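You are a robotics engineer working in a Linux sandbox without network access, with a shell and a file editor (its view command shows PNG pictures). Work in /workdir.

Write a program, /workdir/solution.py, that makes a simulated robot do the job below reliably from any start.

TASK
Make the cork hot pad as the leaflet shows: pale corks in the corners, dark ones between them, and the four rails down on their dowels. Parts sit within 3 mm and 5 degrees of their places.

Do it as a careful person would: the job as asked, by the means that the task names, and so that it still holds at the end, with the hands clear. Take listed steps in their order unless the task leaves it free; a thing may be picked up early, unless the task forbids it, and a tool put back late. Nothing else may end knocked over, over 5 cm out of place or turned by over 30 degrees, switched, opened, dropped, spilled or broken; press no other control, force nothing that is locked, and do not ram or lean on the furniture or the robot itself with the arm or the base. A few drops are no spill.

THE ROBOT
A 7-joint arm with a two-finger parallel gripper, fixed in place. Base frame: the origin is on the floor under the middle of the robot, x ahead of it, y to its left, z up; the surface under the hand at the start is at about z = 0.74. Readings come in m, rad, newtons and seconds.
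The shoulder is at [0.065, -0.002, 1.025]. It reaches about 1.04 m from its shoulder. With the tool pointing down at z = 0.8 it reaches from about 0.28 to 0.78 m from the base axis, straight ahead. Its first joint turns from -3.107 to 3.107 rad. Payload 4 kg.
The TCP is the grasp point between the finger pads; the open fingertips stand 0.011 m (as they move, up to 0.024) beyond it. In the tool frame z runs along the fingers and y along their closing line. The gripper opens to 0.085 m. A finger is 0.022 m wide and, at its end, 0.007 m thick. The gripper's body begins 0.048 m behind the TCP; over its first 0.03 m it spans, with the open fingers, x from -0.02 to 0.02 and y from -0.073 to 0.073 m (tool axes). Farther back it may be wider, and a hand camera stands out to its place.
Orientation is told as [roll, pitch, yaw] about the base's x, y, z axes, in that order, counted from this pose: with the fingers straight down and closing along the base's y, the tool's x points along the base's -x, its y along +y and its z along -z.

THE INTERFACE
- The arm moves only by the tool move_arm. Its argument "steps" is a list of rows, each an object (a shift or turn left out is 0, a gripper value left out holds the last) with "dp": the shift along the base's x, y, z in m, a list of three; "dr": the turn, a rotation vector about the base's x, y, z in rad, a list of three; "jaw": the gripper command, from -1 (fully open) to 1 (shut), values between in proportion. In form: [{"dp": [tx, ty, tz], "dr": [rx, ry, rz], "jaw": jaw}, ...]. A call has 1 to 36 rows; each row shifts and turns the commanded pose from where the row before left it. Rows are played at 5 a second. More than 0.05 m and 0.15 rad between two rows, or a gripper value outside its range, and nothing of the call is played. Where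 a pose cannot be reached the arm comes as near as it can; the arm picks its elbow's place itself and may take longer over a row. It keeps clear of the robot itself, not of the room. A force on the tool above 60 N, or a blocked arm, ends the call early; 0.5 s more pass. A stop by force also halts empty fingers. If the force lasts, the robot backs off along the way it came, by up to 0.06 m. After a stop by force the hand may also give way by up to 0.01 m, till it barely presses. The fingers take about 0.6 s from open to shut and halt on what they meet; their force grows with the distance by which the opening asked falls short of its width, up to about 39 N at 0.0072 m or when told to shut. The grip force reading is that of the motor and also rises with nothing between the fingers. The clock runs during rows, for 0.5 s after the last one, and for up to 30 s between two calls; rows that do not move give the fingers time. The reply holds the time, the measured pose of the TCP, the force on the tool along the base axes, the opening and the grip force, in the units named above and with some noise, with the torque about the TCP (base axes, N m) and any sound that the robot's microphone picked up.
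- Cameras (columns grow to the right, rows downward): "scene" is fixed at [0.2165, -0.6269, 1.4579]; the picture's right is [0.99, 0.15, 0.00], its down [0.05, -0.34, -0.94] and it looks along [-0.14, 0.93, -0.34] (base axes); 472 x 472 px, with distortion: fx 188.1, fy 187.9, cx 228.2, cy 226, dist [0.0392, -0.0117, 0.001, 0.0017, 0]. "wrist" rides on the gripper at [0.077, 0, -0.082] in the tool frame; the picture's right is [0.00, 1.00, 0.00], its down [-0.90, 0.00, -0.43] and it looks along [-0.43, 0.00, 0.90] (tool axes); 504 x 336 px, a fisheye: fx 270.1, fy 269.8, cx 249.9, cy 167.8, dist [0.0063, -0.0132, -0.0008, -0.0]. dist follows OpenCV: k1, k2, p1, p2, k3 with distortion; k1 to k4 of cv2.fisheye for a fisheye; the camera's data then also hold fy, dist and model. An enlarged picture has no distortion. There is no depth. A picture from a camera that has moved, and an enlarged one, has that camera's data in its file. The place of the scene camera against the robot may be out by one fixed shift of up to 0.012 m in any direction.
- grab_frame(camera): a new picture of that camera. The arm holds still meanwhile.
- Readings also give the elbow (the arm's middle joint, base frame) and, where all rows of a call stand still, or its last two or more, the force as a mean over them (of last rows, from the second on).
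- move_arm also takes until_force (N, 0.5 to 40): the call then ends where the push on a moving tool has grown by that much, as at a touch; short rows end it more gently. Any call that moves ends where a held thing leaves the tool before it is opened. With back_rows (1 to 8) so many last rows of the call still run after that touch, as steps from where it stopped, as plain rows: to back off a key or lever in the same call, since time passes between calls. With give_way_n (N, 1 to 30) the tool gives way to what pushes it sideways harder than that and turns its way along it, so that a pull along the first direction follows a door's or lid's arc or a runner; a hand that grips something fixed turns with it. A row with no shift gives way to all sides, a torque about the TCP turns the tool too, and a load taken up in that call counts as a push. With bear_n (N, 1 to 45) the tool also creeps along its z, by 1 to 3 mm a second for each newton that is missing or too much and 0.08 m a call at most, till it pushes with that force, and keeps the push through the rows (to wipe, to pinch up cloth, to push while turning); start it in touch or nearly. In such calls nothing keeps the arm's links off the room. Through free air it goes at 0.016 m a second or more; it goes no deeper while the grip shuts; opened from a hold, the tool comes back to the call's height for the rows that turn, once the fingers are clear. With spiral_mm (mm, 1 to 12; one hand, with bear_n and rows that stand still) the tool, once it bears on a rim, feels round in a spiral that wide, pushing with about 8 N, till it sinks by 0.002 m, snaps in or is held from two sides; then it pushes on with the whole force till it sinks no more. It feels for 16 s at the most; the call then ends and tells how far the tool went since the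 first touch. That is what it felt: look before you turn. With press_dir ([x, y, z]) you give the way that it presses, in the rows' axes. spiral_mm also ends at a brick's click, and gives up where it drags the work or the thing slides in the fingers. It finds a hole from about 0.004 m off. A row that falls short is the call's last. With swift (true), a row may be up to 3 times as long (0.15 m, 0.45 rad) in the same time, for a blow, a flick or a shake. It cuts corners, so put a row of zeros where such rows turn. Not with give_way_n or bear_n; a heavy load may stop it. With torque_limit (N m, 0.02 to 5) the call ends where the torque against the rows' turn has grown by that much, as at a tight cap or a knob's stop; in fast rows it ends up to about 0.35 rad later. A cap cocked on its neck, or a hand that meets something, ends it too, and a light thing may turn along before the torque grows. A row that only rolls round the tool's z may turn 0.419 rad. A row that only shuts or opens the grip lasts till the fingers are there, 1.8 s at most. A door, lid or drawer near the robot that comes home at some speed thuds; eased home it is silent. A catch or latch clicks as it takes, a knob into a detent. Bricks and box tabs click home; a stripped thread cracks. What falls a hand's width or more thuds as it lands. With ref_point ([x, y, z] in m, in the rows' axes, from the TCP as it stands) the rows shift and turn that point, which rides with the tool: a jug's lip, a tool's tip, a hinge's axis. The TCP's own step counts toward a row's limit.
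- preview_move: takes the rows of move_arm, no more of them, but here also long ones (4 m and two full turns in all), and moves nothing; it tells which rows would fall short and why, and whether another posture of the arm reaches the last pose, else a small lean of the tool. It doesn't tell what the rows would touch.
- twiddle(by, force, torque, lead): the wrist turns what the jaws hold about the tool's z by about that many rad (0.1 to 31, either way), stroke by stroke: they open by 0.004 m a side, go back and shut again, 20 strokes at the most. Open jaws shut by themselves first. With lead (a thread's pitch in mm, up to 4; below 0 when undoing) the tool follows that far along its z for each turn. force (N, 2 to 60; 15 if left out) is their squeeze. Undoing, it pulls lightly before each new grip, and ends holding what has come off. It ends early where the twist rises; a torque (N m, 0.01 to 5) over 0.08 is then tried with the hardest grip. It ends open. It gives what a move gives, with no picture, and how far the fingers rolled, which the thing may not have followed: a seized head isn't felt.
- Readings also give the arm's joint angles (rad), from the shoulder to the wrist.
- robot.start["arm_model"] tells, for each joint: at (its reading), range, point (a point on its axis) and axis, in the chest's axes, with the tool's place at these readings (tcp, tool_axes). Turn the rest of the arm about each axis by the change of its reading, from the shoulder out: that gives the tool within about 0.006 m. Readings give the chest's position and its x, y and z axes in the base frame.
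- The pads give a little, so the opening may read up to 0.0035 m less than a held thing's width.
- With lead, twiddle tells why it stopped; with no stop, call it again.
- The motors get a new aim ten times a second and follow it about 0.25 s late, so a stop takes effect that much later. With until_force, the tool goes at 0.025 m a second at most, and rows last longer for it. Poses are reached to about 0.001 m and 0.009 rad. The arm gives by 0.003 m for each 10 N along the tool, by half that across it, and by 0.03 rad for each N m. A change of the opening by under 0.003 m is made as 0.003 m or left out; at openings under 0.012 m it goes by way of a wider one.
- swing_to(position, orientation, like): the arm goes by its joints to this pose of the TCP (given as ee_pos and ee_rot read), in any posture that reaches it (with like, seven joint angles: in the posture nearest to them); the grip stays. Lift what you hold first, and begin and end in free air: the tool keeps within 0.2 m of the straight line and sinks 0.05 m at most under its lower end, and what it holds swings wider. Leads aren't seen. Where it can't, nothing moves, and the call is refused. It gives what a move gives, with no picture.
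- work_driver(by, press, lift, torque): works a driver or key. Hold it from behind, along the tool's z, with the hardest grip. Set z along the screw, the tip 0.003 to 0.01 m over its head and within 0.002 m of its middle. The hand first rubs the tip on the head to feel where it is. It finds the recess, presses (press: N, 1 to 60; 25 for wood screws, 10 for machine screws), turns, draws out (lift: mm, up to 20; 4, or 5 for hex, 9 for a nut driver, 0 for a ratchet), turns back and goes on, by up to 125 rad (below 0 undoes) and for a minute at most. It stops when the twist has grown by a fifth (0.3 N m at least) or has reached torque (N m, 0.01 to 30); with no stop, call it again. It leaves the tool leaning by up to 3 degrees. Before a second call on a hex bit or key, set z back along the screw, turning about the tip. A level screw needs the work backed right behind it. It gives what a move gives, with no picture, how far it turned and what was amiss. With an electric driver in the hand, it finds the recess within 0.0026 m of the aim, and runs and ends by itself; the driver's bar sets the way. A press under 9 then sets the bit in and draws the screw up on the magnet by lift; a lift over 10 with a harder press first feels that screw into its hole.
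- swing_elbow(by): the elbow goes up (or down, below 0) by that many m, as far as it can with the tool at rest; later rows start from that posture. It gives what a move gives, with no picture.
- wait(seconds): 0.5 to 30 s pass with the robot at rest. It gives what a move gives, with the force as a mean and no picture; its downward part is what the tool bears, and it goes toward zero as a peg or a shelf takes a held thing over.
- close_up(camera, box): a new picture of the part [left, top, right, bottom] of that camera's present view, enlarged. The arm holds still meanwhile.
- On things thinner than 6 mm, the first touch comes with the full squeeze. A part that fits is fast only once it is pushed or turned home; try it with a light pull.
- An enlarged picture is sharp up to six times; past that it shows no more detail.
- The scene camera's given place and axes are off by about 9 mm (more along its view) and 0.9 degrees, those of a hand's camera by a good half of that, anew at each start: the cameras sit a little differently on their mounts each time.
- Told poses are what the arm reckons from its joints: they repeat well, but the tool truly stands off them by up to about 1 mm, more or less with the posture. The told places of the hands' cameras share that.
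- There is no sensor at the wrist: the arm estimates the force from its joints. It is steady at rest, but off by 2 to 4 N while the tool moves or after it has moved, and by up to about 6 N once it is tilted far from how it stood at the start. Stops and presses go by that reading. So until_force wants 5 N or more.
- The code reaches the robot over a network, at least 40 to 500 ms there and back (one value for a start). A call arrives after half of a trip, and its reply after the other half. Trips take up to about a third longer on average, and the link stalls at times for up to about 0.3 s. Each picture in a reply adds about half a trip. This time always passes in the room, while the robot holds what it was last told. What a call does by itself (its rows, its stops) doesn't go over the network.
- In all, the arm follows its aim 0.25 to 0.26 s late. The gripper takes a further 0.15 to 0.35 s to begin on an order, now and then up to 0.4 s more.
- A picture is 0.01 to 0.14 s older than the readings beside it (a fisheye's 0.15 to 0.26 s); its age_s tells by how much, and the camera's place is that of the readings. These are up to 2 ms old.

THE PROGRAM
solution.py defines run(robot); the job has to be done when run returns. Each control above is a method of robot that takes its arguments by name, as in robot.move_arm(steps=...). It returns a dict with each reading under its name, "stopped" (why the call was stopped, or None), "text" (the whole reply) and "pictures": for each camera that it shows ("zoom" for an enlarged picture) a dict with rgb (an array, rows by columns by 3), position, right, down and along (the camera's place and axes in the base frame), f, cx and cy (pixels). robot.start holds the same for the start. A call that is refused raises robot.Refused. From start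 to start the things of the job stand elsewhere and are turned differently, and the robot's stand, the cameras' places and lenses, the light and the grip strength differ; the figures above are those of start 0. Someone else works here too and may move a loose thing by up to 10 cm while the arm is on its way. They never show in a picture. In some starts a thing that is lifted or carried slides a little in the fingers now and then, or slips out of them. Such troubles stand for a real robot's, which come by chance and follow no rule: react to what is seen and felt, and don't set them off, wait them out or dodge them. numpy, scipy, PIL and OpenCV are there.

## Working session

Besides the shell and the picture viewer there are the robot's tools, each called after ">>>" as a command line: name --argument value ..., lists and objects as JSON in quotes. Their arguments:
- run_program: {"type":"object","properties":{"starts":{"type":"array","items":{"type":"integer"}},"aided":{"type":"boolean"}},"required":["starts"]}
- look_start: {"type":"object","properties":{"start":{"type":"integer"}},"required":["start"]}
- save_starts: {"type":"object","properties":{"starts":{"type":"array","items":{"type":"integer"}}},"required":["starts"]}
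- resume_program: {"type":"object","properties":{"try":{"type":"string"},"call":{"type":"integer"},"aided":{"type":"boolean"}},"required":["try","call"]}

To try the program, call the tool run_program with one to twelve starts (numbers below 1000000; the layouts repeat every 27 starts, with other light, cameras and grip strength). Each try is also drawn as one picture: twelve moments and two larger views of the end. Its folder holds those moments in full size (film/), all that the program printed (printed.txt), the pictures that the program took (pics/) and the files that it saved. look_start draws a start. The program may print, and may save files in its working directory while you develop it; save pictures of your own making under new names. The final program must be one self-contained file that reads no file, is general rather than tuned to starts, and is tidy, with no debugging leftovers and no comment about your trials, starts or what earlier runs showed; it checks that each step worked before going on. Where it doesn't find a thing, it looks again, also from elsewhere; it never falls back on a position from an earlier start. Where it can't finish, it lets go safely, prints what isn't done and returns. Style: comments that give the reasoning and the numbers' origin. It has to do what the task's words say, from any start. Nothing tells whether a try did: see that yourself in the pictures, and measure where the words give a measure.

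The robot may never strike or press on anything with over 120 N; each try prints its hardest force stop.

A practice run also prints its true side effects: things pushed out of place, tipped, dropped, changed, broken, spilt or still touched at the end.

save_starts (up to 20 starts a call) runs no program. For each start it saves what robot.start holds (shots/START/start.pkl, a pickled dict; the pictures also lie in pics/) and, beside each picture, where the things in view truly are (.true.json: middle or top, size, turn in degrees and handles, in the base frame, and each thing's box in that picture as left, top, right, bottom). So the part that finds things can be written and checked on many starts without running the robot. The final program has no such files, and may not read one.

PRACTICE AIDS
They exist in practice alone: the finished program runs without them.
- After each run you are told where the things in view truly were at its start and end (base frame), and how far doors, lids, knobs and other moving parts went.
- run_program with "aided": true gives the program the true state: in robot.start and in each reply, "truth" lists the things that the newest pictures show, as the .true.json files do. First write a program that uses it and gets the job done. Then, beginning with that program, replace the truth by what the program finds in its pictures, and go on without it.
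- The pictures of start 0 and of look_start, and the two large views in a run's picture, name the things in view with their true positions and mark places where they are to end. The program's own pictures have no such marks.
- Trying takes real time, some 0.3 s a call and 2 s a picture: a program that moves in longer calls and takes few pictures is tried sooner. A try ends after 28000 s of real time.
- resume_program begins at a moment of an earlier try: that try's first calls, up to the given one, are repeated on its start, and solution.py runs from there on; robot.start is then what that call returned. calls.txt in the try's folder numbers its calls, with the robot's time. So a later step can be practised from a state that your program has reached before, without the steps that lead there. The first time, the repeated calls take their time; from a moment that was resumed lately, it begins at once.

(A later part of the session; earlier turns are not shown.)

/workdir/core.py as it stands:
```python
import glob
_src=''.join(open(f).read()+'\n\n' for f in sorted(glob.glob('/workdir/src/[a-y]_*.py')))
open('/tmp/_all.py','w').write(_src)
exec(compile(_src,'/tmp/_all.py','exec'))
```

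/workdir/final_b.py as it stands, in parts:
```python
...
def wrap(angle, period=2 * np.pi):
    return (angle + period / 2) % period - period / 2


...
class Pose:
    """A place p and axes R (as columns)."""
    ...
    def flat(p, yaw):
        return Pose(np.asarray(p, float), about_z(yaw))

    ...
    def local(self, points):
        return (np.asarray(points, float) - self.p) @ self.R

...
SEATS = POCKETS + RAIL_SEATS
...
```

View /workdir/v/n.png

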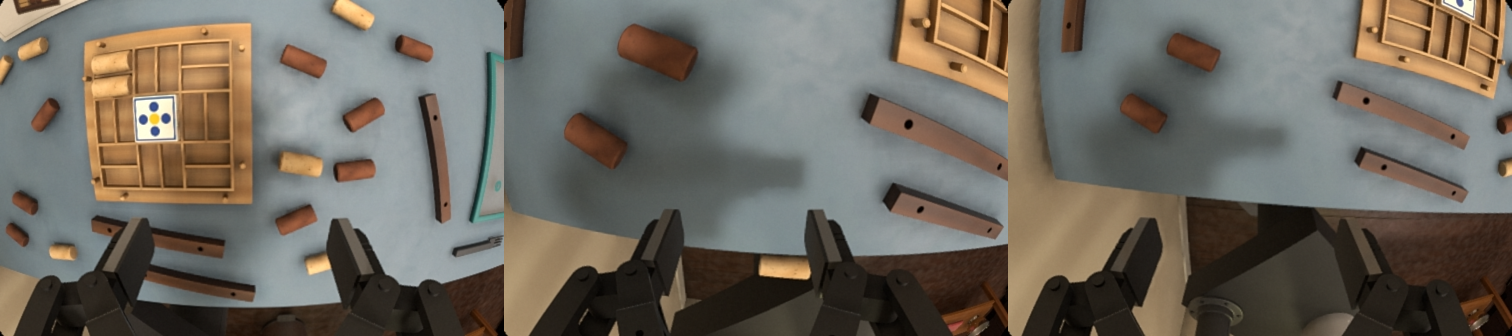

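View /workdir/v/m.png

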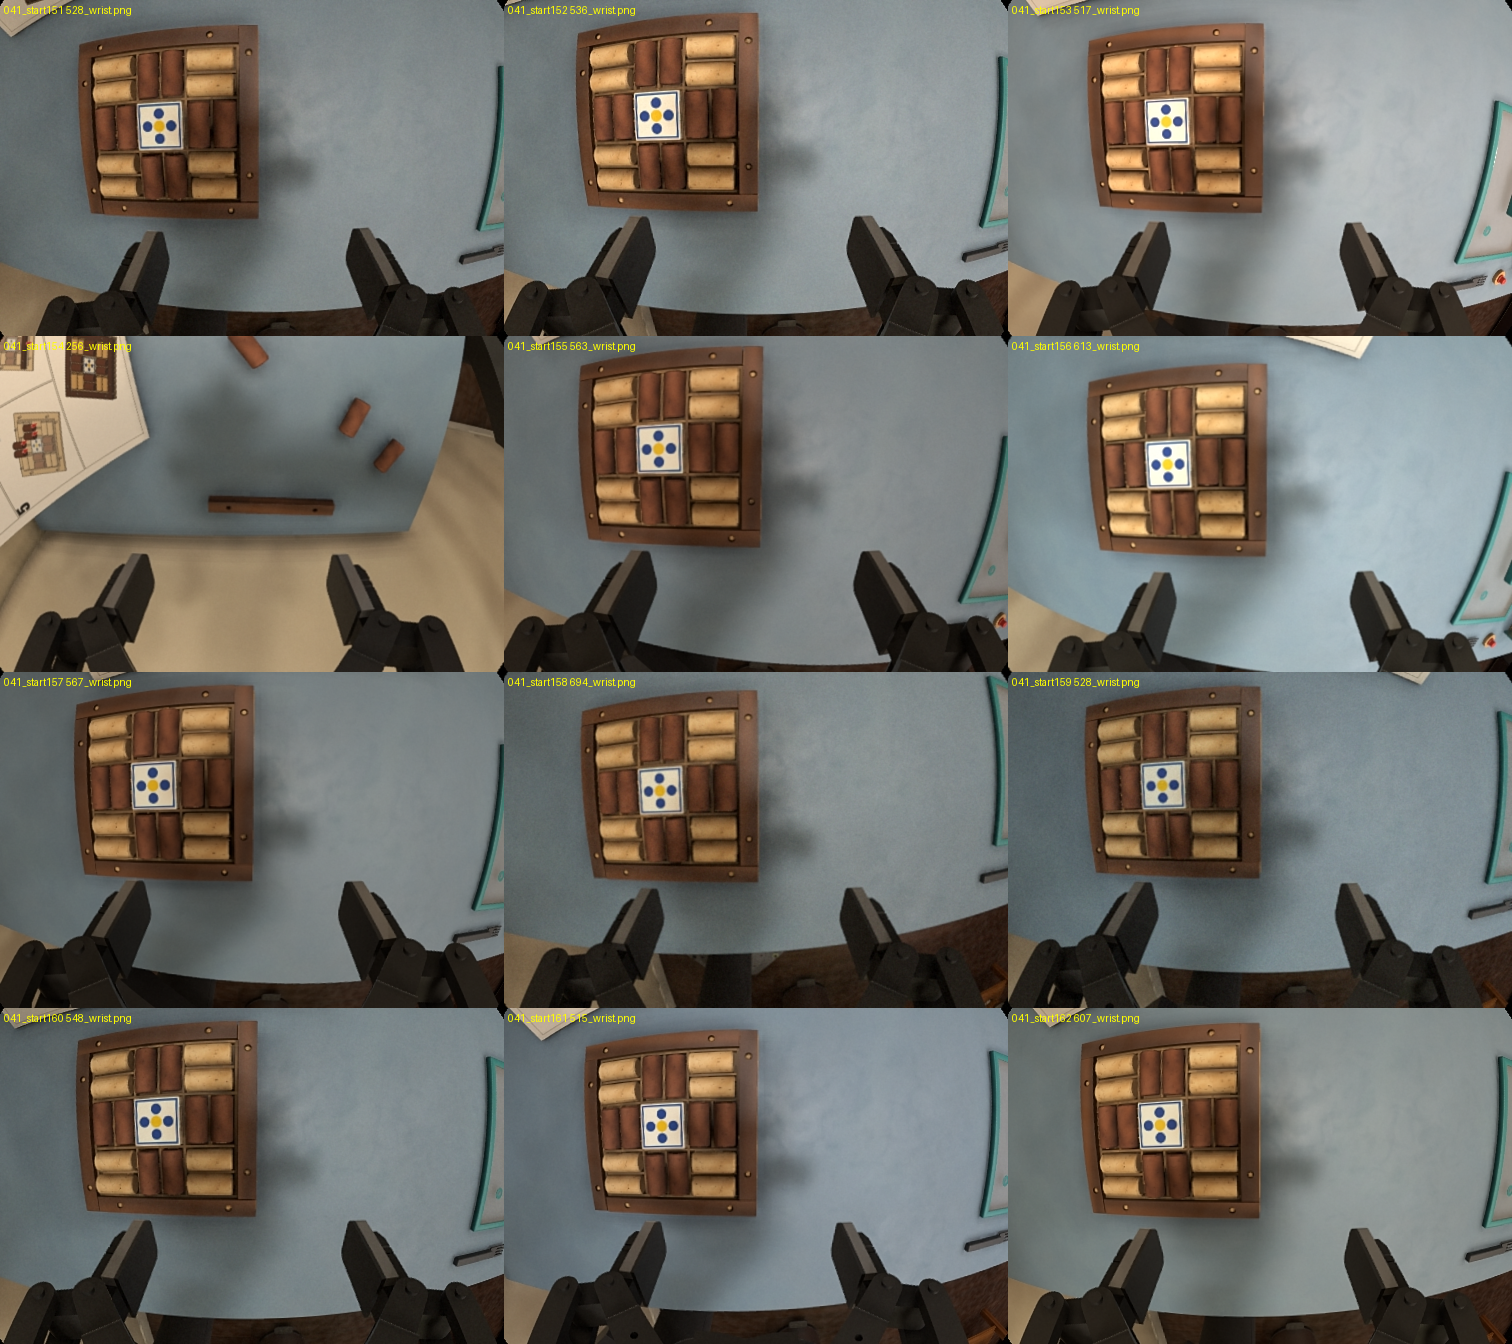

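```bash
cd /workdir && cmp solution.py final_b.py && cmp solution.py runs/041_start162/solution.py && python3 - <<'E'
from lv import *
T={156:((407,413,-33),"r366,334,-33 r448,491,-33 r486,372,57 r328,454,57 p486,438,-33 p400,495,-33 p472,416,147 p429,351,147 p385,474,-33 p342,408,-33 p415,329,-33 p328,387,-33 d441,392,-123 d375,435,57 d353,449,-123"),
157:((419,363,-41),"r368,290,-41 r469,436,-41 r492,312,50 r346,414,50 p416,281,-40 p422,446,-41 p337,348,-40 p433,300,-41 p355,367,-40 p405,426,-40 p499,378,-41 p483,359,-41 d463,394,-131 d389,389,49 d371,405,49"),
158:((502,439,-49),"r442,373,-49 r437,499,-138 r567,378,41 r562,504,-49 p566,425,132 p498,502,-49 p489,356,-48 p508,373,-49 p420,435,-49 p439,452,-49 p517,520,-49 p586,442,-49 d546,390,-139 d477,469,41 d534,483,41"),
162:((471,467,-46),"r414,399,-46 r539,411,-136 r403,524,44 r527,536,134 p536,457,-46 p463,531,-46 p461,385,135 p481,403,-46 p407,477,-46 p389,459,-46 p481,549,-46 p554,475,-46 d516,494,44 d443,496,-136 d498,439,44")}
for k,((x,y,a),s) in T.items():
    B=Pose.flat([x/1e3,y/1e3,0],np.radians(a)); D=[]
    for w in s.split():
        px,py,pa=map(float,w[1:].split(',')); q=B.local([px/1e3,py/1e3,0])
        seat=min((t for t in SEATS if t.kind[0]==w[0]),key=lambda t:np.linalg.norm((t.pose.p-q)[:2]))
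        D.append((1e3*np.linalg.norm((seat.pose.p-q)[:2]),abs(np.degrees(wrap(np.radians(pa-a)-seat.pose.yaw,np.pi)))))
    print(k,'worst mm, deg',np.max(D,0).round(1))
E
cat runs/041*/printed.txt | sed 's/[0-9]* mm/N mm/' | sort | uniq -c
```

```text
156 worst mm, deg [1.5 0. ]
157 worst mm, deg [1.9 1. ]
158 worst mm, deg [2.2 1. ]
162 worst mm, deg [2. 1.]
      3 A pale cork has slipped out of the fingers.
      3 A rail has slid in the fingers.
      4 A rail has slipped out of the fingers.
      5 Drawing the base N mm nearer, to reach the seat of a rail.
      1 Not finished: no pale cork could be found and taken. Still missing: 8 x dark cork, 1 x pale cork, 4 x rail
     11 The hot pad is assembled.
```

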